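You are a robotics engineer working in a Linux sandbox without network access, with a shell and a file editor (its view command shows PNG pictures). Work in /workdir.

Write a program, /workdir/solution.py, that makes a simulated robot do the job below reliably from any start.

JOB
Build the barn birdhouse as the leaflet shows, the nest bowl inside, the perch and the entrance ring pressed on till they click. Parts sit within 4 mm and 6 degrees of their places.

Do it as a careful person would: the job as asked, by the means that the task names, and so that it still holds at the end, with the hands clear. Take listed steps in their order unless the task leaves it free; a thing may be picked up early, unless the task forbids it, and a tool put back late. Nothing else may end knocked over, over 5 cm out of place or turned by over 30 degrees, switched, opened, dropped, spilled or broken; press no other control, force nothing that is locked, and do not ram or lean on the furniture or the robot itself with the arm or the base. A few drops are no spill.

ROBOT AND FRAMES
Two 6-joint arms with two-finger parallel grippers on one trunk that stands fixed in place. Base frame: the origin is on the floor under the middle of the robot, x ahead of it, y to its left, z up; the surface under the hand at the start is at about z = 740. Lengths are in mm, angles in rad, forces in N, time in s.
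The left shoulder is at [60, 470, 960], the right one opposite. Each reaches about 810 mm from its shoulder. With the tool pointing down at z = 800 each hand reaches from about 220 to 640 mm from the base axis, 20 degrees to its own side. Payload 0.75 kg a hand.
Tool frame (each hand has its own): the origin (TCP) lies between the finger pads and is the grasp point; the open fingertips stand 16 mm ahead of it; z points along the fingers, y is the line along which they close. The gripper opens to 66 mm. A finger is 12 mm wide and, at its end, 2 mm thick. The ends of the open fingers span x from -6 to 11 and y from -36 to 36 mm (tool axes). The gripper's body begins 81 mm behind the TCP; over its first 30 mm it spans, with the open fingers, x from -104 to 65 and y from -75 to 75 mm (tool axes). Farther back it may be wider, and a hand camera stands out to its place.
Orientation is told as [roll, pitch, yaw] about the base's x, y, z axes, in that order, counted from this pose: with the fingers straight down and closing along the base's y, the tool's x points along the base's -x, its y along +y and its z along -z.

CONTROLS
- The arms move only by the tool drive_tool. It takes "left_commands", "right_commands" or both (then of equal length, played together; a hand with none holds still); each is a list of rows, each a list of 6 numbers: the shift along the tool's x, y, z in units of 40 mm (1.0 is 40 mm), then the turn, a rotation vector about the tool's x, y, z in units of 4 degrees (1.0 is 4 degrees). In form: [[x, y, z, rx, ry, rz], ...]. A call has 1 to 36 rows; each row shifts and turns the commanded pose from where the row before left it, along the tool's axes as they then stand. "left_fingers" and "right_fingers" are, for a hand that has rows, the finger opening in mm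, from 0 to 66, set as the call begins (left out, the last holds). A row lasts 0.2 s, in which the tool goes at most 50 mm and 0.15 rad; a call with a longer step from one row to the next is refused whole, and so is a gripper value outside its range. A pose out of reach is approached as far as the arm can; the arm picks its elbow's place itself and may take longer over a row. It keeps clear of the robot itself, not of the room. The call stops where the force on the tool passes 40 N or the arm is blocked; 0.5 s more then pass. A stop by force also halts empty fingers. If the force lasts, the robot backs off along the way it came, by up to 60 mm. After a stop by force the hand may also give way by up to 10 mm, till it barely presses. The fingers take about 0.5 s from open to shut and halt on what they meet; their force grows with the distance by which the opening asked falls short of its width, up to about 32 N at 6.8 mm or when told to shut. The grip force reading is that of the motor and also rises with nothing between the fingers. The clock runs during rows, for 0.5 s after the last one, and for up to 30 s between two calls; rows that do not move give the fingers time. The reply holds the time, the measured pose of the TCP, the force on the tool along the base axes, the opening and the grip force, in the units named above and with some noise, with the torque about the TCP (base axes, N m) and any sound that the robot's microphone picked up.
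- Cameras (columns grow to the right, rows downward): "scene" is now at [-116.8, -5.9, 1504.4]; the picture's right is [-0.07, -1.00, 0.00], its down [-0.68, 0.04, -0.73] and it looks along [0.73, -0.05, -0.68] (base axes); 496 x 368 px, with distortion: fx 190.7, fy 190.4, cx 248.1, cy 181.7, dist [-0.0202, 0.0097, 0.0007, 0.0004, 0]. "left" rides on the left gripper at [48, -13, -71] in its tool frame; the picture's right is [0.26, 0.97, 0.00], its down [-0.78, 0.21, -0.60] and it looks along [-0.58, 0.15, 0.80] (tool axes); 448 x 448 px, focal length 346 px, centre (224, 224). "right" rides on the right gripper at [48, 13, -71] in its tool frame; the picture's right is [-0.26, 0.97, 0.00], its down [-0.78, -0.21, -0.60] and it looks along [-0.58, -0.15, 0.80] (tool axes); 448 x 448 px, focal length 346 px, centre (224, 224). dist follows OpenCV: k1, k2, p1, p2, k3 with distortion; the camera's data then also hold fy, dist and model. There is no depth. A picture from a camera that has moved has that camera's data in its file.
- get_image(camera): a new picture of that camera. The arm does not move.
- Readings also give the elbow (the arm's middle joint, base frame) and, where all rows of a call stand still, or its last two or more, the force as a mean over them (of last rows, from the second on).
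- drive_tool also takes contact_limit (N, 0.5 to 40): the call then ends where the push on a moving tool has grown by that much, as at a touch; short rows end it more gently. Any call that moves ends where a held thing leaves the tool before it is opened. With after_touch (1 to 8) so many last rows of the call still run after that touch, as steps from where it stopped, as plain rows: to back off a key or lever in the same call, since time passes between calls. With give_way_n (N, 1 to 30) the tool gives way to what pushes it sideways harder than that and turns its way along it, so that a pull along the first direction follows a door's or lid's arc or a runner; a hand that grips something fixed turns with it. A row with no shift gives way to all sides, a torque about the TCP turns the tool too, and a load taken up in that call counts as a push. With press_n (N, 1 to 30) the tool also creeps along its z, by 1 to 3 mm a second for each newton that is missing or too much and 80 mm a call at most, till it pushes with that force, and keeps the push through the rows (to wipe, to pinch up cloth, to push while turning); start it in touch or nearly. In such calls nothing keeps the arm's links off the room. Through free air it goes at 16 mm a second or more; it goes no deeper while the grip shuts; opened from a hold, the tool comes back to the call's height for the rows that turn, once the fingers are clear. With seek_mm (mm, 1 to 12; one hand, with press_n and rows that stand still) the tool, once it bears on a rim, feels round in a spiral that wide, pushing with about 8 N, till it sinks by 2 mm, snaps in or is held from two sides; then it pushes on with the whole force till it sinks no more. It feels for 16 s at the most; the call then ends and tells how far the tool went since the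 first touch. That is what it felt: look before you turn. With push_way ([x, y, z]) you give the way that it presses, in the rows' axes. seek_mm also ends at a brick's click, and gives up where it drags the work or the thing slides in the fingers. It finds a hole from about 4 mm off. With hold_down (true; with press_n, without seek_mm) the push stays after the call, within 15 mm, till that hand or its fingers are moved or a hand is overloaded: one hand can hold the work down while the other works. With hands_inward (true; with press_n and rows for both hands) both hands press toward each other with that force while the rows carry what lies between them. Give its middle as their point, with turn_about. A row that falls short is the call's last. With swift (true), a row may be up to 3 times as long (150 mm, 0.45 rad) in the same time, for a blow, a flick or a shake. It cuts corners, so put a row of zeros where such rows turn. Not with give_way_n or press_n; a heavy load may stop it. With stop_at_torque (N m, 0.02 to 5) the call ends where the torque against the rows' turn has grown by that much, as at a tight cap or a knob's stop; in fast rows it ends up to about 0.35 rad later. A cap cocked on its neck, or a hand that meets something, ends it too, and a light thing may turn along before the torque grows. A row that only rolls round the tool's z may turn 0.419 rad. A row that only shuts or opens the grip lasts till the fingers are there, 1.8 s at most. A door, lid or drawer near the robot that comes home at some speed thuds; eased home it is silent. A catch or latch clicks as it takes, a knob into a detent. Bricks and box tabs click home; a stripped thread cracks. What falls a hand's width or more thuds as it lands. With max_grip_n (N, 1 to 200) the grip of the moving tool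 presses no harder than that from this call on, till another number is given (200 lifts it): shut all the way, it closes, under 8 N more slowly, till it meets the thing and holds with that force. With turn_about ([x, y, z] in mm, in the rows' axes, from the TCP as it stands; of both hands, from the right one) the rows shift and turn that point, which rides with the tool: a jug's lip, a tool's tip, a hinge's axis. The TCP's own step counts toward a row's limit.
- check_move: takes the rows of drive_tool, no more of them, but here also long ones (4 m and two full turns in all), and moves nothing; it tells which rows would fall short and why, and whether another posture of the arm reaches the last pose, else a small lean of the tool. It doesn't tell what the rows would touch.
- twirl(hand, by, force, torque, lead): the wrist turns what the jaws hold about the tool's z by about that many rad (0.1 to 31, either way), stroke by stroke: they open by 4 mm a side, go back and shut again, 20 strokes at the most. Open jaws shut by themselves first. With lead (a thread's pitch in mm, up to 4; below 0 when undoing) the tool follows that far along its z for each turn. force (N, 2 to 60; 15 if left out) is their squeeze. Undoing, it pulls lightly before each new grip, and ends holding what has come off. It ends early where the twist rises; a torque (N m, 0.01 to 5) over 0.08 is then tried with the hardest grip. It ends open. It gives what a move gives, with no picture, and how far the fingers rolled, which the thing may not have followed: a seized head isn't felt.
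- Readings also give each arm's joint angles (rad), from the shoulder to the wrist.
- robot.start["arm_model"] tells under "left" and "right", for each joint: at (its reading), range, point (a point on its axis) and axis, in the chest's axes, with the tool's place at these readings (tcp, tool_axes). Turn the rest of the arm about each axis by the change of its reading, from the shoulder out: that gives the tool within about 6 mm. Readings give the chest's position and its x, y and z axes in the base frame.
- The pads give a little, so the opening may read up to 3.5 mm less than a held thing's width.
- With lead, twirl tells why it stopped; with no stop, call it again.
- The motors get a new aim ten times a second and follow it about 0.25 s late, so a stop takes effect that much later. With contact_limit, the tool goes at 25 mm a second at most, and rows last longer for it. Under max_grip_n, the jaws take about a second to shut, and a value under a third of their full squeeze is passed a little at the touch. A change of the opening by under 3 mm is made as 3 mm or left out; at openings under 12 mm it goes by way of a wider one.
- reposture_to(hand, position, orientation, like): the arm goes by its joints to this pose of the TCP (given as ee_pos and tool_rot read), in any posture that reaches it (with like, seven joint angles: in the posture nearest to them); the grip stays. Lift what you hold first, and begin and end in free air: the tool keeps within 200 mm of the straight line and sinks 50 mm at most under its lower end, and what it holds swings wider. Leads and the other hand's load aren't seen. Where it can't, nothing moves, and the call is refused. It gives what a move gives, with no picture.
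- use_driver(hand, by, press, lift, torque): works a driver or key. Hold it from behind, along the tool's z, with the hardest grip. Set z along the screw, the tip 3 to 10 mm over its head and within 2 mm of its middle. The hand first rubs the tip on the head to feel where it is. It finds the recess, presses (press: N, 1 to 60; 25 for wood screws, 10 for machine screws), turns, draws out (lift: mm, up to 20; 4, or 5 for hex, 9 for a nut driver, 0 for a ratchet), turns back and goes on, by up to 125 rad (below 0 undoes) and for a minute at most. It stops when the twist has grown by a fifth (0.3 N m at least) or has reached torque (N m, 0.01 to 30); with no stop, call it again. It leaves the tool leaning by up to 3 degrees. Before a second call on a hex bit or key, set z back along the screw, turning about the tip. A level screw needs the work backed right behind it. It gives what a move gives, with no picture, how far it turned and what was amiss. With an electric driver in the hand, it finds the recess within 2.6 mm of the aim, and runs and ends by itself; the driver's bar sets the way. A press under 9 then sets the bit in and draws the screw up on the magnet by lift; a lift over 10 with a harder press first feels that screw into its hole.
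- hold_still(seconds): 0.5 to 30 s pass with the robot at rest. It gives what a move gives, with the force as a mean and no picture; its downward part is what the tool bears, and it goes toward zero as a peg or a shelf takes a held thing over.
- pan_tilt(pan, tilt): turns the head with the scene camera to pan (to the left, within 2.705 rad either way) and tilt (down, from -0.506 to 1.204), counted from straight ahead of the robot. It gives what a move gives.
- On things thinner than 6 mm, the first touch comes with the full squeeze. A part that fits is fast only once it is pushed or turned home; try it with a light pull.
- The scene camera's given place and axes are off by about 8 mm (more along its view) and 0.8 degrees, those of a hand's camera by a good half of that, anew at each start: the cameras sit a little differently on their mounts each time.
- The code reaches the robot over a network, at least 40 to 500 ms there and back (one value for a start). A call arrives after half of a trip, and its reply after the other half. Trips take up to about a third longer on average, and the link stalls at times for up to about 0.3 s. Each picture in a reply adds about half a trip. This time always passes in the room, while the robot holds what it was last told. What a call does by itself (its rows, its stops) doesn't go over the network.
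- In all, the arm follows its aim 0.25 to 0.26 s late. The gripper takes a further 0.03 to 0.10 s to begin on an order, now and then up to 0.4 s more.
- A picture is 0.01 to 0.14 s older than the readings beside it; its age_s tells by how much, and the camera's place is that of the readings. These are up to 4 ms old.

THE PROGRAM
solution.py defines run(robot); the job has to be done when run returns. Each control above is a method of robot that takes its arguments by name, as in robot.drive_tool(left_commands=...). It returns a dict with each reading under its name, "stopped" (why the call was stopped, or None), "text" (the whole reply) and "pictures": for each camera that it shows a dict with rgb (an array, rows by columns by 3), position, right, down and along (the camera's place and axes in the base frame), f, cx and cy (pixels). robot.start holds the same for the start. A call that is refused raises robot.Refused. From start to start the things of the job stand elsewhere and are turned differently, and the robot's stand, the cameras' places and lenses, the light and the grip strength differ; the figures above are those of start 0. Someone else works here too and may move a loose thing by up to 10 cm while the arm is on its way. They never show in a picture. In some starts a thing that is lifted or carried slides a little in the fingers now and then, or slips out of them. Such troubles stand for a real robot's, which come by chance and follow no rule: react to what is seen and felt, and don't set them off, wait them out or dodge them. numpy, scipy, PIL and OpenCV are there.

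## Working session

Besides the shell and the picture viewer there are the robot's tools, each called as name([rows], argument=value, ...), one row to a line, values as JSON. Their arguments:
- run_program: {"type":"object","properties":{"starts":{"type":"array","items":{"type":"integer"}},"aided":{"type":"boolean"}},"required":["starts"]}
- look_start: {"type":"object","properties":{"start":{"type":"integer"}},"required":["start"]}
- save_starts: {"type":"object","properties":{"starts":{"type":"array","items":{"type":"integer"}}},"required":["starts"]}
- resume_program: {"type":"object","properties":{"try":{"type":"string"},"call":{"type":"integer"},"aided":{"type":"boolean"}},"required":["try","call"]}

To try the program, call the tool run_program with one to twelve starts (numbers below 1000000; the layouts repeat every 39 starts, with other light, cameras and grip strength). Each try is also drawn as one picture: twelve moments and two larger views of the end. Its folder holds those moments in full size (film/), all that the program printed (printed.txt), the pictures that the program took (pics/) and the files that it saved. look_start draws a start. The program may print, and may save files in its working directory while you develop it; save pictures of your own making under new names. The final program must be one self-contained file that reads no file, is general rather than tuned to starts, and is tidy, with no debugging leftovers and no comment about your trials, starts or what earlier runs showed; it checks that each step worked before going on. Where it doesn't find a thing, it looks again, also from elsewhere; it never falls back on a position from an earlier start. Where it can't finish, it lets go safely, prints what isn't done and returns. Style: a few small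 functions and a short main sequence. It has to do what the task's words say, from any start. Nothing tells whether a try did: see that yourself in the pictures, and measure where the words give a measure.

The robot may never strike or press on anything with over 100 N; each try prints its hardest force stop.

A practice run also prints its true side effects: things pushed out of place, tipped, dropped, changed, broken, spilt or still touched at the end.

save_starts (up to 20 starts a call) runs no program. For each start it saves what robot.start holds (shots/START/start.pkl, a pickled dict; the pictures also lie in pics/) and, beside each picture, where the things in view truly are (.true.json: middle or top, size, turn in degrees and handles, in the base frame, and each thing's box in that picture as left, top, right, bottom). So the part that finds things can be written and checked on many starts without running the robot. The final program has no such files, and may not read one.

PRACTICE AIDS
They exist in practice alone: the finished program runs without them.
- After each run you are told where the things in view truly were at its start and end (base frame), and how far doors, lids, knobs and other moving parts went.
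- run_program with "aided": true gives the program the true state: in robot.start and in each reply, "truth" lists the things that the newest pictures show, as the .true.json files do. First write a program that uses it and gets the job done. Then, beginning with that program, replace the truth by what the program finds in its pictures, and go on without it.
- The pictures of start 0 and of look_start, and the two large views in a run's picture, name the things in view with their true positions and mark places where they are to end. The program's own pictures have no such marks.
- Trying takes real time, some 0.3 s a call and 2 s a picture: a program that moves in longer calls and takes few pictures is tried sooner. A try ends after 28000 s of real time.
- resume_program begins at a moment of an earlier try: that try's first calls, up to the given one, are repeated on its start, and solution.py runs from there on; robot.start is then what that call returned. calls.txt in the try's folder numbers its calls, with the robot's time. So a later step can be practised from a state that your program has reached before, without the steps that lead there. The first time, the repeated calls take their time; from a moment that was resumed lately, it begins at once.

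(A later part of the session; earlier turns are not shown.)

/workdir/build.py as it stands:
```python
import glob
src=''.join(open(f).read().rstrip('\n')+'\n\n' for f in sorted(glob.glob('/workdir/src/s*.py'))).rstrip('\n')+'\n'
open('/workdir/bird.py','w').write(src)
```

```bash
cd /workdir && ls && cat solution.py && python build.py && wc -l bird.py
```

```text
__pycache__
an13.py
an22.py
an25.py
an25b.py
bird.py
build.py
dev.py
devrun.py
dropper.py
dv.py
e1.py
e2.py
e3.py
e4.py
ed.py
ev.sh
final.py
final_solution.py
gb.py
gt.py
kin.py
ld.py
lg.sh
lk.py
mem.sh
p0.txt
p1.txt
pd.py
pics
plan39.py
pushes.py
refit.py
ro.sh
rp.py
runs
shapes0.py
shots
sl.py
solution.py
src
src_c10
src_c11a
src_c12
src_c5
src_c6
src_c7
src_c8
src_c9
st.py
start0
t1.py
t10.py
t11.py
t12.py
t13.py
t14.py
t15.py
t16.py
t17.py
t18.py
t19.py
t2.py
t20.py
t21.py
t22.py
t23.py
t24.py
t25.py
t26.py
t27.py
t28.py
t29.py
t3.py
t4.py
t5.py
t6.py
t7.py
t8.py
t9.py
tab.py
tab2.py
tr.py
tries.py
tune.py
up.py
v
vis0.py
whole.py
wrapper.py
import sys; sys.path.insert(0,'/workdir')
from devrun import *
def run(robot):
    whole(robot)
2332 bird.py
```

run_program(starts=[277,287,291,294,248,260,261,262,263,264,265,266])

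```text
start 277: the program ran to its end; ended at 887 s after 426 calls; force stops 0; side effects: none; picture: runs/041_start277/film.png
truly, at the start (base frame, mm): birdhouse floor middle [441.0, -48.0, 759.0], turned 2.0 degrees; nest bowl middle [547.0, -199.0, 763.0], turned 107.0 degrees; front gable middle [675.0, 110.0, 820.0], turned -90.0 degrees; flower gable middle [680.0, 255.0, 820.0], turned -90.0 degrees; window wall middle [580.0, 252.0, 804.0], turned -90.0 degrees; roof panel middle [680.0, -325.0, 783.0], turned -23.0 degrees; window wall middle [580.0, 108.0, 804.0], turned -90.0 degrees; roof panel middle [610.0, -325.0, 783.0], turned -23.0 degrees; ridge beam middle [740.0, 223.0, 747.0], turned 178.0 degrees; wooden cupola middle [444.0, 306.0, 763.0], turned -81.0 degrees; cupola roof middle [463.0, 136.0, 758.0], turned -26.0 degrees; rooster vane middle [525.0, -272.0, 772.0], turned -90.0 degrees; entrance ring middle [412.0, -270.0, 752.0], turned 12.0 degrees; wooden perch middle [431.0, -434.0, 752.0], turned -39.0 degrees; birdhouse project board middle [550.0, -70.0, 749.0], turned -90.0 degrees
truly, at the end (base frame, mm): birdhouse floor middle [442.0, 4.0, 759.0], turned 2.0 degrees; front gable middle [444.0, -44.0, 833.0], turned 2.0 degrees; flower gable middle [440.0, 68.0, 833.0], turned 2.0 degrees; window wall middle [496.0, 16.0, 817.0], turned -88.0 degrees; roof panel middle [679.0, -322.0, 783.0], turned -6.0 degrees; window wall middle [388.0, 12.0, 817.0], turned -88.0 degrees; roof panel middle [608.0, -323.0, 783.0], turned -6.0 degrees; ridge beam middle [742.0, 223.0, 747.0], turned -180.0 degrees; wooden cupola middle [431.0, 304.0, 763.0], turned -80.0 degrees; cupola roof middle [452.0,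 135.0, 758.0], turned -25.0 degrees; rooster vane middle [522.0, -271.0, 772.0], turned -89.0 degrees; entrance ring middle [444.0, -50.0, 860.0], turned -178.0 degrees; wooden perch middle [445.0, -62.0, 818.0], turned 2.0 degrees
beam: the beam is out of reach
beam: the beam is out of reach
beam: the beam is out of reach
beam: the beam is out of reach
beam: the beam is out of reach
beam: the beam is out of reach
FAILED Trouble('the beam is out of reach')

start 287: the program ran to its end; ended at 1387 s after 731 calls; force stops 0; side effects: none; picture: runs/041_start287/film.png
truly, at the start (base frame, mm): birdhouse floor middle [597.0, -29.0, 759.0], turned 178.0 degrees; nest bowl middle [392.0, -149.0, 763.0], turned 136.0 degrees; front gable middle [625.0, 210.0, 820.0], turned -90.0 degrees; flower gable middle [630.0, 355.0, 820.0], turned -90.0 degrees; window wall middle [530.0, 352.0, 804.0], turned -90.0 degrees; roof panel middle [630.0, -225.0, 783.0], turned -180.0 degrees; window wall middle [530.0, 208.0, 804.0], turned -90.0 degrees; roof panel middle [560.0, -225.0, 783.0], turned -180.0 degrees; ridge beam middle [297.0, 290.0, 747.0], turned 176.0 degrees; wooden cupola middle [386.0, 373.0, 763.0], turned -104.0 degrees; rooster vane middle [475.0, -171.0, 772.0], turned -90.0 degrees; entrance ring middle [361.0, -303.0, 752.0], turned 1.0 degrees; wooden perch middle [459.0, -316.0, 752.0], turned 2.0 degrees; birdhouse project board middle [500.0, 30.0, 749.0], turned -90.0 degrees
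truly, at the end (base frame, mm): birdhouse floor middle [401.0, -2.0, 759.0], turned -1.0 degrees; front gable middle [401.0, -50.0, 833.0], turned -1.0 degrees; flower gable middle [403.0, 63.0, 833.0], turned -1.0 degrees; roof panel middle [359.0, 9.0, 890.0], turned 179.0 degrees; window wall middle [348.0, 9.0, 817.0], turned -91.0 degrees; roof panel middle [445.0, 8.0, 890.0], turned -1.0 degrees; ridge beam middle [402.0, 9.0, 910.0], turned -1.0 degrees; wooden cupola middle [402.0, 9.0, 936.0], turned -1.0 degrees; cupola roof middle [403.0, 10.0, 958.0], turned -1.0 degrees; rooster vane middle [404.0, 10.0, 984.0], turned -1.0 degrees
ALL DONE []

start 291: the program ran to its end; ended at 2423 s after 1030 calls; force stops 0; side effects: none; picture: runs/041_start291/film.png
truly, at the start (base frame, mm): birdhouse floor middle [404.0, -129.0, 759.0], turned 89.0 degrees; nest bowl middle [561.0, -225.0, 763.0], turned 56.0 degrees; front gable middle [574.0, 50.0, 820.0], turned -90.0 degrees; flower gable middle [579.0, 195.0, 820.0], turned -90.0 degrees; window wall middle [479.0, 192.0, 804.0], turned -90.0 degrees; roof panel middle [578.0, -385.0, 783.0], turned -159.0 degrees; window wall middle [478.0, 48.0, 804.0], turned -90.0 degrees; roof panel middle [508.0, -385.0, 783.0], turned -159.0 degrees; ridge beam middle [426.0, 93.0, 765.0], turned 17.0 degrees; cupola roof middle [627.0, 142.0, 757.0], turned 33.0 degrees; rooster vane middle [423.0, -331.0, 772.0], turned -90.0 degrees; entrance ring middle [271.0, -184.0, 751.0], turned -80.0 degrees; wooden perch middle [461.0, -439.0, 752.0], turned 28.0 degrees; birdhouse project board middle [448.0, -130.0, 749.0], turned -90.0 degrees
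truly, at the end (base frame, mm): birdhouse floor middle [347.0, -3.0, 759.0], turned -2.0 degrees; front gable middle [346.0, -52.0, 833.0], turned -2.0 degrees; flower gable middle [349.0, 61.0, 833.0], turned -2.0 degrees; roof panel middle [304.0, 8.0, 890.0], turned 178.0 degrees; window wall middle [294.0, 8.0, 817.0], turned -92.0 degrees; roof panel middle [391.0, 6.0, 890.0], turned -2.0 degrees; ridge beam middle [348.0, 8.0, 910.0], turned -2.0 degrees; wooden cupola middle [348.0, 8.0, 936.0], turned 88.0 degrees; cupola roof middle [348.0, 9.0, 958.0], turned 88.0 degrees; rooster vane middle [445.0, -332.0, 756.0], turned -107.0 degrees
flower gable: the flower gable sticks
vane: the vane does not go in
vane: the vane does not go in
vane: the vane is not where it was
vane: the vane is not where it was
vane: the vane is not where it was
vane: the vane is not where it was
FAILED Lost('the vane is not where it was')

start 294: the program ran to its end; ended at 1684 s after 832 calls; force stops 0; side effects: none; picture: runs/041_start294/film.png
truly, at the start (base frame, mm): birdhouse floor middle [562.0, -175.0, 759.0], turned -108.0 degrees; nest bowl middle [457.0, -7.0, 763.0], turned 94.0 degrees; front gable middle [625.0, 60.0, 820.0], turned -90.0 degrees; flower gable middle [630.0, 205.0, 820.0], turned -90.0 degrees; window wall middle [530.0, 202.0, 804.0], turned -90.0 degrees; roof panel middle [630.0, -375.0, 783.0], turned -179.0 degrees; window wall middle [530.0, 58.0, 804.0], turned -90.0 degrees; roof panel middle [560.0, -375.0, 783.0], turned -179.0 degrees; ridge beam middle [297.0, 140.0, 747.0], turned -177.0 degrees; wooden cupola middle [578.0, 294.0, 761.0], turned -3.0 degrees; cupola roof middle [322.0, 17.0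, 757.0], turned -27.0 degrees; rooster vane middle [475.0, -322.0, 772.0], turned -90.0 degrees; entrance ring middle [422.0, -370.0, 752.0], turned -94.0 degrees; wooden perch middle [511.0, -492.0, 752.0], turned 169.0 degrees; birdhouse project board middle [500.0, -120.0, 749.0], turned -90.0 degrees
truly, at the end (base frame, mm): birdhouse floor middle [392.0, -6.0, 759.0], turned -2.0 degrees; front gable middle [391.0, -54.0, 833.0], turned -2.0 degrees; flower gable middle [394.0, 58.0, 833.0], turned -2.0 degrees; roof panel middle [350.0, 6.0, 890.0], turned 178.0 degrees; window wall middle [339.0, 6.0, 817.0], turned -92.0 degrees; roof panel middle [436.0, 2.0, 890.0], turned -2.0 degrees; ridge beam middle [393.0, 3.0, 910.0], turned 178.0 degrees; wooden cupola middle [393.0, 3.0, 936.0], turned 178.0 degrees; cupola roof middle [393.0, 3.0, 958.0], turned 178.0 degrees; rooster vane middle [394.0, 3.0, 984.0], turned -3.0 degrees
cupola: the cupola is not where it was
ALL DONE []

start 248: the program ran to its end; ended at 1561 s after 763 calls; force stops 0; side effects: none; picture: runs/041_start248/film.png
truly, at the start (base frame, mm): birdhouse floor middle [597.0, -29.0, 759.0], turned 178.0 degrees; nest bowl middle [392.0, -149.0, 763.0], turned 136.0 degrees; front gable middle [625.0, 210.0, 820.0], turned -90.0 degrees; flower gable middle [630.0, 355.0, 820.0], turned -90.0 degrees; window wall middle [530.0, 352.0, 804.0], turned -90.0 degrees; roof panel middle [630.0, -225.0, 783.0], turned -180.0 degrees; window wall middle [530.0, 208.0, 804.0], turned -90.0 degrees; roof panel middle [560.0, -225.0, 783.0], turned -180.0 degrees; ridge beam middle [297.0, 290.0, 747.0], turned 176.0 degrees; wooden cupola middle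 [386.0, 373.0, 763.0], turned -104.0 degrees; rooster vane middle [475.0, -172.0, 772.0], turned -90.0 degrees; entrance ring middle [361.0, -303.0, 752.0], turned 1.0 degrees; wooden perch middle [459.0, -316.0, 752.0], turned 2.0 degrees; birdhouse project board middle [500.0, 30.0, 749.0], turned -90.0 degrees
truly, at the end (base frame, mm): birdhouse floor middle [405.0, -6.0, 759.0], turned 0.0 degrees; front gable middle [405.0, -54.0, 833.0], turned 0.0 degrees; flower gable middle [405.0, 59.0, 833.0], turned 0.0 degrees; roof panel middle [362.0, 4.0, 890.0], turned 180.0 degrees; window wall middle [351.0, 5.0, 817.0], turned -90.0 degrees; roof panel middle [448.0, 5.0, 890.0], turned 0.0 degrees; ridge beam middle [405.0, 5.0, 910.0], turned 0.0 degrees; wooden cupola middle [405.0, 5.0, 936.0], turned 0.0 degrees; cupola roof middle [405.0, 6.0, 958.0], turned 0.0 degrees; rooster vane middle [406.0, 6.0, 984.0], turned 0.0 degrees
floor: the floor is not where it was
ALL DONE []

start 260: the program ran to its end; ended at 1401 s after 610 calls; force stops 0; side effects: none; picture: runs/041_start260/film.png
truly, at the start (base frame, mm): birdhouse floor middle [420.0, 30.0, 759.0], turned -90.0 degrees; nest bowl middle [340.0, -130.0, 763.0], turned -90.0 degrees; front gable middle [575.0, 210.0, 820.0], turned -90.0 degrees; flower gable middle [580.0, 355.0, 820.0], turned -90.0 degrees; window wall middle [480.0, 352.0, 804.0], turned -90.0 degrees; roof panel middle [580.0, -225.0, 783.0], turned -159.0 degrees; window wall middle [480.0, 208.0, 804.0], turned -90.0 degrees; roof panel middle [510.0, -225.0, 783.0], turned -159.0 degrees; ridge beam middle [401.0, 217.0, 765.0], turned 169.0 degrees; wooden cupola middle [387.0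, 400.0, 763.0], turned -150.0 degrees; cupola roof middle [432.0, 333.0, 758.0], turned -101.0 degrees; rooster vane middle [425.0, -172.0, 772.0], turned -90.0 degrees; entrance ring middle [284.0, -249.0, 752.0], turned 86.0 degrees; wooden perch middle [377.0, -310.0, 752.0], turned -46.0 degrees; birdhouse project board middle [450.0, 30.0, 749.0], turned -90.0 degrees
truly, at the end (base frame, mm): birdhouse floor middle [352.0, 1.0, 759.0], turned -1.0 degrees; front gable middle [351.0, -47.0, 833.0], turned -1.0 degrees; flower gable middle [353.0, 65.0, 833.0], turned -1.0 degrees; roof panel middle [309.0, 12.0, 890.0], turned 179.0 degrees; window wall middle [298.0, 11.0, 817.0], turned -91.0 degrees; roof panel middle [395.0, 10.0, 890.0], turned -1.0 degrees; ridge beam middle [352.0, 12.0, 910.0], turned 179.0 degrees; wooden cupola middle [353.0, 12.0, 936.0], turned -91.0 degrees; cupola roof middle [353.0, 12.0, 958.0], turned 179.0 degrees; rooster vane middle [354.0, 12.0, 984.0], turned 0.0 degrees
ALL DONE []

start 261: the program ran to its end; ended at 1427 s after 724 calls; force stops 0; side effects: none; picture: runs/041_start261/film.png
truly, at the start (base frame, mm): birdhouse floor middle [555.0, -19.0, 759.0], turned 11.0 degrees; nest bowl middle [405.0, -140.0, 763.0], turned 169.0 degrees; front gable middle [625.0, 160.0, 820.0], turned -90.0 degrees; flower gable middle [630.0, 305.0, 820.0], turned -90.0 degrees; window wall middle [530.0, 302.0, 804.0], turned -90.0 degrees; roof panel middle [630.0, -275.0, 783.0], turned -173.0 degrees; window wall middle [530.0, 158.0, 804.0], turned -90.0 degrees; roof panel middle [560.0, -275.0, 783.0], turned -173.0 degrees; ridge beam middle [428.0, 197.0, 765.0], turned 168.0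 degrees; wooden cupola middle [438.0, 313.0, 763.0], turned 73.0 degrees; rooster vane middle [475.0, -222.0, 772.0], turned -90.0 degrees; entrance ring middle [325.0, -9.0, 751.0], turned 170.0 degrees; wooden perch middle [367.0, -321.0, 752.0], turned -10.0 degrees; birdhouse project board middle [500.0, -20.0, 749.0], turned -90.0 degrees
truly, at the end (base frame, mm): birdhouse floor middle [387.0, 5.0, 759.0], turned 2.0 degrees; front gable middle [389.0, -44.0, 833.0], turned 2.0 degrees; flower gable middle [385.0, 69.0, 833.0], turned 2.0 degrees; roof panel middle [344.0, 13.0, 890.0], turned -178.0 degrees; window wall middle [333.0, 13.0, 817.0], turned -88.0 degrees; roof panel middle [430.0, 16.0, 890.0], turned 2.0 degrees; ridge beam middle [387.0, 15.0, 910.0], turned -178.0 degrees; wooden cupola middle [387.0, 15.0, 936.0], turned -177.0 degrees; cupola roof middle [387.0, 15.0, 958.0], turned -177.0 degrees; rooster vane middle [389.0, 16.0, 984.0], turned 3.0 degrees
ALL DONE []

start 262: the program ran to its end; ended at 1237 s after 640 calls; force stops 0; side effects: none; picture: runs/041_start262/film.png
truly, at the start (base frame, mm): birdhouse floor middle [479.0, -102.0, 759.0], turned -17.0 degrees; nest bowl middle [336.0, -235.0, 763.0], turned -91.0 degrees; front gable middle [575.0, 102.0, 820.0], turned -91.0 degrees; flower gable middle [581.0, 247.0, 820.0], turned -91.0 degrees; window wall middle [481.0, 245.0, 804.0], turned -91.0 degrees; roof panel middle [575.0, -333.0, 783.0], turned -175.0 degrees; window wall middle [480.0, 101.0, 804.0], turned -91.0 degrees; roof panel middle [505.0, -332.0, 783.0], turned -175.0 degrees; ridge beam middle [426.0, 198.0, 765.0], turned -24.0 degrees; wooden cupola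 middle [363.0, 320.0, 763.0], turned 12.0 degrees; cupola roof middle [291.0, 44.0, 758.0], turned 128.0 degrees; rooster vane middle [420.0, -278.0, 772.0], turned -91.0 degrees; entrance ring middle [348.0, -348.0, 752.0], turned -60.0 degrees; wooden perch middle [336.0, -450.0, 752.0], turned -94.0 degrees; birdhouse project board middle [448.0, -77.0, 749.0], turned -91.0 degrees
truly, at the end (base frame, mm): birdhouse floor middle [352.0, 0.0, 759.0], turned -1.0 degrees; front gable middle [351.0, -49.0, 833.0], turned -1.0 degrees; flower gable middle [353.0, 64.0, 833.0], turned -1.0 degrees; roof panel middle [309.0, 10.0, 890.0], turned 179.0 degrees; window wall middle [298.0, 11.0, 817.0], turned -91.0 degrees; roof panel middle [395.0, 9.0, 890.0], turned -1.0 degrees; ridge beam middle [352.0, 11.0, 910.0], turned -1.0 degrees; wooden cupola middle [352.0, 11.0, 936.0], turned 89.0 degrees; cupola roof middle [352.0, 11.0, 958.0], turned 178.0 degrees; rooster vane middle [353.0, 11.0, 984.0], turned -2.0 degrees
perch: the perch is not where it was
ALL DONE []

start 263: the program ran to its end; ended at 1318 s after 668 calls; force stops 0; side effects: none; picture: runs/041_start263/film.png
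truly, at the start (base frame, mm): birdhouse floor middle [401.0, -71.0, 759.0], turned -165.0 degrees; nest bowl middle [390.0, -280.0, 763.0], turned -90.0 degrees; front gable middle [625.0, 60.0, 820.0], turned -90.0 degrees; flower gable middle [630.0, 205.0, 820.0], turned -90.0 degrees; window wall middle [530.0, 202.0, 804.0], turned -90.0 degrees; roof panel middle [630.0, -375.0, 783.0], turned -38.0 degrees; window wall middle [530.0, 58.0, 804.0], turned -90.0 degrees; roof panel middle [560.0, -375.0, 783.0], turned -38.0 degrees; ridge beam middle [440.0, 130.0, 765.0], turned 0.0 degrees; wooden cupola middle [385.0, 278.0, 763.0], turned -153.0 degrees; cupola roof middle [581.0, 171.0, 758.0], turned 16.0 degrees; rooster vane middle [475.0, -322.0, 772.0], turned -90.0 degrees; entrance ring middle [328.0, -371.0, 752.0], turned 119.0 degrees; wooden perch middle [431.0, -450.0, 752.0], turned -169.0 degrees; birdhouse project board middle [500.0, -120.0, 749.0], turned -90.0 degrees
truly, at the end (base frame, mm): birdhouse floor middle [391.0, 6.0, 759.0], turned -1.0 degrees; front gable middle [390.0, -43.0, 833.0], turned -1.0 degrees; flower gable middle [393.0, 70.0, 833.0], turned -1.0 degrees; roof panel middle [348.0, 17.0, 890.0], turned 179.0 degrees; window wall middle [338.0, 17.0, 817.0], turned -91.0 degrees; roof panel middle [435.0, 15.0, 890.0], turned -1.0 degrees; ridge beam middle [392.0, 16.0, 910.0], turned -1.0 degrees; wooden cupola middle [392.0, 17.0, 936.0], turned -91.0 degrees; cupola roof middle [392.0, 17.0, 958.0], turned -1.0 degrees; rooster vane middle [394.0, 17.0, 984.0], turned -1.0 degrees
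cupola: the cupola is not where it was
ALL DONE []

start 264: the program ran to its end; ended at 1274 s after 658 calls; force stops 0; side effects: none; picture: runs/041_start264/film.png
truly, at the start (base frame, mm): birdhouse floor middle [500.0, -147.0, 759.0], turned -120.0 degrees; nest bowl middle [340.0, -280.0, 763.0], turned -90.0 degrees; front gable middle [575.0, 60.0, 820.0], turned -90.0 degrees; flower gable middle [580.0, 205.0, 820.0], turned -90.0 degrees; window wall middle [480.0, 202.0, 804.0], turned -90.0 degrees; roof panel middle [580.0, -375.0, 783.0], turned -175.0 degrees; window wall middle [480.0, 58.0, 804.0], turned -90.0 degrees; roof panel middle [510.0, -375.0, 783.0], turned -175.0 degrees; ridge beam middle [390.0, 130.0, 765.0], turned 0.0 degrees; wooden cupola middle [523.0, 264.0, 763.0], turned 46.0 degrees; cupola roof middle [300.0, 143.0, 758.0], turned 85.0 degrees; rooster vane middle [425.0, -322.0, 772.0], turned -90.0 degrees; entrance ring middle [281.0, -395.0, 752.0], turned 129.0 degrees; wooden perch middle [391.0, -511.0, 752.0], turned 96.0 degrees; birdhouse project board middle [450.0, -120.0, 749.0], turned -90.0 degrees
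truly, at the end (base frame, mm): birdhouse floor middle [357.0, 4.0, 759.0], turned -1.0 degrees; front gable middle [357.0, -45.0, 833.0], turned -1.0 degrees; flower gable middle [358.0, 68.0, 833.0], turned -1.0 degrees; roof panel middle [314.0, 14.0, 890.0], turned 179.0 degrees; window wall middle [304.0, 14.0, 817.0], turned -91.0 degrees; roof panel middle [401.0, 13.0, 890.0], turned -1.0 degrees; ridge beam middle [358.0, 13.0, 910.0], turned -1.0 degrees; wooden cupola middle [358.0, 13.0, 936.0], turned -90.0 degrees; cupola roof middle [358.0, 13.0, 958.0], turned 180.0 degrees; rooster vane middle [359.0, 13.0, 984.0], turned 0.0 degrees
ALL DONE []

start 265: the program ran to its end; ended at 1439 s after 753 calls; force stops 0; side effects: none; picture: runs/041_start265/film.png
truly, at the start (base frame, mm): birdhouse floor middle [523.0, -56.0, 759.0], turned 8.0 degrees; nest bowl middle [390.0, -180.0, 763.0], turned -90.0 degrees; front gable middle [625.0, 160.0, 820.0], turned -90.0 degrees; flower gable middle [630.0, 305.0, 820.0], turned -90.0 degrees; window wall middle [530.0, 302.0, 804.0], turned -90.0 degrees; roof panel middle [630.0, -275.0, 783.0], turned -175.0 degrees; window wall middle [530.0, 158.0, 804.0], turned -90.0 degrees; roof panel middle [560.0, -275.0, 783.0], turned -175.0 degrees; ridge beam middle [355.0, 197.0, 765.0], turned -138.0 degrees; wooden cupola middle [405.0, 307.0, 763.0], turned -89.0 degrees; cupola roof middle [366.0, 35.0, 758.0], turned 113.0 degrees; rooster vane middle [475.0, -222.0, 772.0], turned -90.0 degrees; entrance ring middle [324.0, -280.0, 751.0], turned 73.0 degrees; wooden perch middle [490.0, -401.0, 752.0], turned -155.0 degrees; birdhouse project board middle [500.0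, -20.0, 749.0], turned -90.0 degrees
truly, at the end (base frame, mm): birdhouse floor middle [389.0, 6.0, 759.0], turned 2.0 degrees; front gable middle [391.0, -43.0, 833.0], turned 2.0 degrees; flower gable middle [388.0, 70.0, 833.0], turned 2.0 degrees; roof panel middle [346.0, 15.0, 890.0], turned -178.0 degrees; window wall middle [335.0, 14.0, 817.0], turned -88.0 degrees; roof panel middle [433.0, 17.0, 890.0], turned 2.0 degrees; ridge beam middle [390.0, 15.0, 910.0], turned -178.0 degrees; wooden cupola middle [390.0, 16.0, 936.0], turned 2.0 degrees; cupola roof middle [390.0, 16.0, 958.0], turned -177.0 degrees; rooster vane middle [391.0, 16.0, 984.0], turned 3.0 degrees
flower gable: the flower gable sticks
flower gable: the flower gable sticks
ALL DONE []

start 266: the program ran to its end; ended at 1920 s after 859 calls; force stops 0; side effects: none; picture: runs/041_start266/film.png
truly, at the start (base frame, mm): birdhouse floor middle [479.0, -115.0, 759.0], turned 12.0 degrees; nest bowl middle [460.0, -277.0, 763.0], turned 116.0 degrees; front gable middle [668.0, 56.0, 820.0], turned -89.0 degrees; flower gable middle [670.0, 201.0, 820.0], turned -89.0 degrees; window wall middle [570.0, 196.0, 804.0], turned -89.0 degrees; roof panel middle [679.0, -379.0, 783.0], turned -103.0 degrees; window wall middle [572.0, 52.0, 804.0], turned -89.0 degrees; roof panel middle [609.0, -380.0, 783.0], turned -103.0 degrees; ridge beam middle [480.0, 155.0, 765.0], turned -164.0 degrees; cupola roof middle [393.0, 279.0, 757.0], turned 125.0 degrees; rooster vane middle [523.0, -328.0, 772.0], turned -89.0 degrees; entrance ring middle [474.0, -356.0, 752.0], turned 5.0 degrees; birdhouse project board middle [545.0, -126.0, 749.0], turned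 -89.0 degrees
truly, at the end (base frame, mm): birdhouse floor middle [439.0, -1.0, 759.0], turned 3.0 degrees; front gable middle [442.0, -50.0, 833.0], turned 3.0 degrees; flower gable middle [435.0, 63.0, 833.0], turned 3.0 degrees; roof panel middle [395.0, 6.0, 890.0], turned -176.0 degrees; window wall middle [385.0, 5.0, 817.0], turned -87.0 degrees; roof panel middle [482.0, 11.0, 890.0], turned 4.0 degrees; ridge beam middle [438.0, 9.0, 910.0], turned -177.0 degrees; wooden cupola middle [438.0, 9.0, 936.0], turned 4.0 degrees; cupola roof middle [438.0, 9.0, 958.0], turned -176.0 degrees; rooster vane middle [440.0, 9.0, 984.0], turned 4.0 degrees
floor: the right arm was stopped
floor: the floor is not where it was
ALL DONE []
```

```bash
cd /workdir && cat ev.sh lg.sh && grep -n -i "vane" runs/041_start291/log.txt | cut -c1-220 | head -120
```

```text
#!/bin/bash
# ev.sh run from to: events only
X='\] \+[lrs] \|settle\|sight\|hover\|slide\|in hand\|checkpoint\|^ \|^Trace' ./lg.sh $1 ${2:-0} ${3:-9999} | cut -c1-${C:-120}
#!/bin/bash
# lg.sh run from to : log without rack measurements
awk -v a=${2:-0} -v b=${3:-99999} '{ if (match($0,/^\[[0-9]+/)) n=substr($0,2,RLENGTH-1)+0; if (n>=a && n<=b) print }' /workdir/runs/$1/log.txt | cut -c1-${W:-200} | grep -v "${X:-zzzz}" | sed -e 's/  */ /g'
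34:[22 90s]     r vane: ok q0.49 f0.60 n153 s1.3 d1.7/0.8
40:[27 111s]     r vane: ok q0.50 f0.59 n162 s0.9 d0.2/0.2
55:[33 138s]     r vane: ok q0.56 f0.59 n136 s0.9 d0.4/0.2
62:[36 150s]     r vane: ok q0.53 f0.48 n142 s1.3 d0.1/0.3
82:[44 181s]     r vane: ok q0.56 f0.61 n163 s0.8 d0.1/0.1
90:[46 186s]     r vane: ok q0.41 f0.56 n158 s1.1 d0.1/0.1
110:[56 218s]     r vane: ok q0.49 f0.49 n173 s2.3 d0.4/0.1
115:[58 224s]     r vane: NO q0.18 f0.11 n65 s2.4 d0.3/0.1
1498:[680 1619s] plan vane right 10.1 z [-0.   -0.71 -0.71]
1499:[684 1637s]     r vane: ok q0.53 f0.56 n149 s2.7 d0.7/0.2
1500:[686 1640s]     r vane: ok q0.54 f0.53 n147 s1.8 d0.5/0.2
1505:[692 1652s] gripped vane 47.6 [-0.61  0.13 -0.49  0.12 -0.19  0.07]
1506:[694 1655s]     r vane: ok q0.48 f0.51 n150 s0.6 d0.5/1.3
1507:[694 1655s] in hand vane 47.6 [0.14 0.11 0.52 0.58 1.09 0.63]
1518:[698 1674s]     l vane: ok q0.53 f0.45 n182 s0.9 d0.9/0.9
1531:[699 1674s]     r vane: ok q0.48 f0.49 n149 s2.0 d0.6/0.3
1546:[702 1681s]     l vane: ok q0.57 f0.49 n179 s0.7 d0.2/0.5
1559:[703 1681s]     r vane: ok q0.48 f0.49 n149 s1.5 d0.1/0.5
1578:[711 1698s]     l vane: ok q0.52 f0.48 n176 s0.5 d0.2/0.4
1591:[712 1698s]     r vane: ok q0.48 f0.46 n149 s1.2 d0.1/0.4
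1603:[714 1703s]     l vane: ok q0.54 f0.47 n175 s0.7 d0.2/0.4
1616:[715 1703s]     r vane: ok q0.47 f0.47 n149 s1.4 d0.2/0.4
1634:[722 1717s]     l vane: ok q0.50 f0.51 n183 s0.8 d0.9/1.3
1647:[723 1717s]     r vane: ok q0.50 f0.49 n150 s1.3 d0.3/0.3
1659:[725 1722s]     l vane: ok q0.48 f0.43 n180 s0.6 d0.3/0.4
1672:[726 1722s]     r vane: ok q0.48 f0.49 n150 s1.1 d0.0/0.4
1687:[730 1731s]     l vane: ok q0.52 f0.45 n177 s1.0 d0.6/1.0
1700:[731 1731s]     r vane: ok q0.50 f0.50 n153 s1.6 d0.2/0.5
1712:[733 1736s]     l vane: ok q0.49 f0.43 n176 s0.6 d0.2/0.4
1725:[734 1736s]     r vane: ok q0.51 f0.52 n152 s1.4 d0.1/0.5
1741:[739 1747s]     l vane: ok q0.50 f0.50 n184 s0.7 d0.3/0.4
1754:[740 1747s]     r vane: ok q0.50 f0.50 n153 s1.6 d0.3/0.4
1767:[742 1756s]     l vane: ok q0.49 f0.46 n181 s0.8 d0.8/1.0
1780:[743 1756s]     r vane: ok q0.50 f0.52 n153 s1.9 d0.4/0.5
1792:[745 1760s]     l vane: ok q0.55 f0.46 n177 s0.6 d0.4/0.4
1805:[746 1760s]     r vane: ok q0.50 f0.52 n153 s2.1 d0.4/0.5
1822:[752 1773s]     l vane: ok q0.53 f0.51 n179 s0.7 d0.1/0.6
1835:[753 1773s]     r vane: ok q0.50 f0.52 n155 s1.2 d0.2/0.4
1848:[755 1782s]     l vane: ok q0.51 f0.46 n179 s1.0 d0.2/0.7
1861:[756 1782s]     r vane: ok q0.52 f0.53 n156 s1.5 d0.1/0.4
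1873:[758 1787s]     l vane: ok q0.53 f0.46 n179 s0.9 d0.3/0.7
1886:[759 1787s]     r vane: ok q0.49 f0.51 n155 s2.0 d0.3/0.6
1902:[764 1798s]     l vane: ok q0.50 f0.47 n178 s0.7 d0.2/0.6
1915:[765 1798s]     r vane: ok q0.51 f0.52 n155 s1.6 d0.2/0.4
1928:[767 1806s]     l vane: ok q0.45 f0.40 n181 s0.8 d0.8/1.0
1941:[768 1806s]     r vane: ok q0.50 f0.53 n155 s1.8 d0.3/0.4
1953:[770 1811s]     l vane: ok q0.52 f0.48 n177 s0.8 d0.1/0.8
1966:[771 1811s]     r vane: ok q0.49 f0.53 n155 s1.9 d0.2/0.6
1984:[778 1826s]     l vane: ok q0.50 f0.44 n178 s0.6 d0.2/0.5
1997:[779 1826s]     r vane: ok q0.51 f0.50 n155 s1.9 d0.3/0.5
2010:[781 1834s]     l vane: ok q0.49 f0.47 n182 s0.8 d0.3/0.5
2023:[782 1834s]     r vane: ok q0.51 f0.52 n154 s1.6 d0.1/0.5
2036:[784 1842s]     l vane: ok q0.51 f0.50 n180 s0.5 d0.1/0.4
2049:[785 1842s]     r vane: ok q0.51 f0.52 n156 s1.3 d0.0/0.4
2061:[787 1847s]     l vane: ok q0.53 f0.45 n179 s0.9 d0.2/0.5
2074:[788 1847s]     r vane: ok q0.52 f0.53 n155 s1.5 d0.1/0.5
2089:[792 1856s]     l vane: ok q0.46 f0.46 n184 s0.6 d0.4/0.4
2102:[793 1856s]     r vane: ok q0.50 f0.53 n155 s2.0 d0.4/0.4
2115:[795 1865s]     l vane: ok q0.50 f0.49 n175 s0.7 d0.4/0.8
2128:[796 1865s]     r vane: ok q0.50 f0.50 n156 s1.8 d0.2/0.5
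2141:[798 1873s]     l vane: ok q0.50 f0.50 n177 s0.6 d0.4/0.4
2154:[799 1873s]     r vane: ok q0.50 f0.54 n156 s2.2 d0.5/0.4
2156:[801 1880s] TROUBLE the vane does not go in
2167:[804 1883s]     l vane: ok q0.52 f0.42 n181 s0.6 d0.4/0.5
2180:[805 1883s]     r vane: ok q0.50 f0.52 n154 s1.9 d0.4/0.4
2195:[808 1890s]     l vane: ok q0.51 f0.44 n179 s0.7 d0.2/0.4
2208:[809 1890s]     r vane: ok q0.53 f0.52 n156 s1.3 d0.1/0.4
2226:[816 1905s]     l vane: ok q0.45 f0.41 n180 s0.7 d0.4/0.7
2239:[817 1905s]     r vane: ok q0.52 f0.51 n154 s1.7 d0.3/0.5
2251:[819 1910s]     l vane: ok q0.52 f0.43 n179 s0.7 d0.4/0.4
2264:[820 1910s]     r vane: ok q0.52 f0.53 n155 s1.9 d0.4/0.3
2280:[825 1921s]     l vane: ok q0.49 f0.44 n176 s0.6 d0.4/0.6
2293:[826 1921s]     r vane: ok q0.50 f0.53 n157 s1.9 d0.3/0.4
2305:[828 1925s]     l vane: ok q0.54 f0.45 n179 s0.6 d0.2/0.4
2318:[829 1925s]     r vane: ok q0.51 f0.54 n158 s1.5 d0.2/0.4
2333:[833 1934s]     l vane: ok q0.51 f0.48 n183 s0.7 d0.6/1.0
2346:[834 1934s]     r vane: ok q0.51 f0.53 n163 s1.5 d0.2/0.4
2358:[836 1939s]     l vane: ok q0.53 f0.47 n180 s0.9 d0.4/0.5
2371:[837 1939s]     r vane: ok q0.51 f0.53 n161 s1.9 d0.3/0.4
2388:[843 1952s]     l vane: ok q0.48 f0.42 n178 s0.4 d0.2/0.4
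2401:[844 1952s]     r vane: ok q0.51 f0.53 n160 s1.7 d0.3/0.4
2414:[846 1960s]     l vane: ok q0.54 f0.52 n183 s0.5 d0.3/0.6
2427:[847 1960s]     r vane: ok q0.51 f0.53 n162 s1.7 d0.3/0.5
2439:[849 1965s]     l vane: ok q0.57 f0.47 n178 s0.6 d0.2/0.4
2452:[850 1965s]     r vane: ok q0.51 f0.54 n162 s1.3 d0.2/0.4
2469:[856 1978s]     l vane: ok q0.49 f0.43 n177 s0.9 d0.2/0.6
2482:[857 1978s]     r vane: ok q0.49 f0.53 n162 s1.6 d0.2/0.4
2495:[859 1986s]     l vane: ok q0.48 f0.43 n176 s0.5 d0.4/0.4
2508:[860 1986s]     r vane: ok q0.51 f0.53 n163 s1.7 d0.4/0.3
2520:[862 1991s]     l vane: ok q0.52 f0.43 n179 s0.8 d0.3/0.4
2533:[863 1991s]     r vane: ok q0.51 f0.54 n164 s2.1 d0.3/0.4
2548:[867 1999s]     l vane: ok q0.49 f0.52 n181 s1.0 d0.7/1.4
2561:[868 1999s]     r vane: ok q0.48 f0.54 n164 s1.6 d0.2/0.5
2574:[870 2008s]     l vane: ok q0.50 f0.47 n178 s0.5 d0.6/0.4
2587:[871 2008s]     r vane: ok q0.51 f0.54 n164 s2.0 d0.5/0.3
2599:[873 2012s]     l vane: ok q0.50 f0.42 n178 s0.7 d0.3/0.3
2612:[874 2012s]     r vane: ok q0.51 f0.55 n165 s2.3 d0.4/0.4
2627:[878 2022s]     l vane: ok q0.50 f0.45 n175 s0.7 d0.4/0.5
2640:[879 2022s]     r vane: ok q0.49 f0.53 n162 s1.9 d0.3/0.4
2653:[881 2030s]     l vane: ok q0.46 f0.39 n180 s0.6 d0.3/0.5
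2666:[882 2030s]     r vane: ok q0.50 f0.55 n164 s1.8 d0.3/0.3
2679:[884 2038s]     l vane: ok q0.52 f0.48 n177 s0.6 d0.2/0.4
2692:[885 2038s]     r vane: ok q0.50 f0.54 n163 s1.4 d0.2/0.4
2704:[887 2044s]     l vane: ok q0.53 f0.46 n179 s0.6 d0.4/0.3
2717:[888 2044s]     r vane: ok q0.50 f0.55 n164 s2.2 d0.4/0.3
2732:[892 2053s]     l vane: ok q0.49 f0.42 n176 s0.5 d0.2/0.4
2745:[893 2053s]     r vane: ok q0.50 f0.54 n164 s1.9 d0.3/0.4
2758:[895 2061s]     l vane: ok q0.52 f0.49 n178 s0.8 d0.1/0.5
2771:[896 2061s]     r vane: ok q0.49 f0.54 n164 s1.5 d0.2/0.4
2784:[898 2070s]     l vane: ok q0.52 f0.47 n178 s0.5 d0.2/0.3
2797:[899 2070s]     r vane: ok q0.48 f0.54 n163 s1.4 d0.2/0.3
2799:[901 2076s] TROUBLE the vane does not go in
2800:[905 2095s]     r vane: ok q0.50 f0.52 n164 s0.5 d0.2/0.5
2802:[909 2103s]     r vane: ok q0.42 f0.51 n164 s3.9 d6.0/9.6
2815:[919 2136s]     l vane: NO q0.06 f0.01 n184 s0.4 d0.4/0.7
2828:[920 2136s]     r vane: NO q0.07 f0.02 n48 s1.7 d2.9/1.1
2830:[920 2136s] TROUBLE the vane is not where it was
2844:[925 2150s] spot score vane 0.15
2845:[927 2159s] spot score vane 0.53
2846:[927 2159s]     r spot vane: [ 448. -320.  756.] yaw 74 (8.0s)
```

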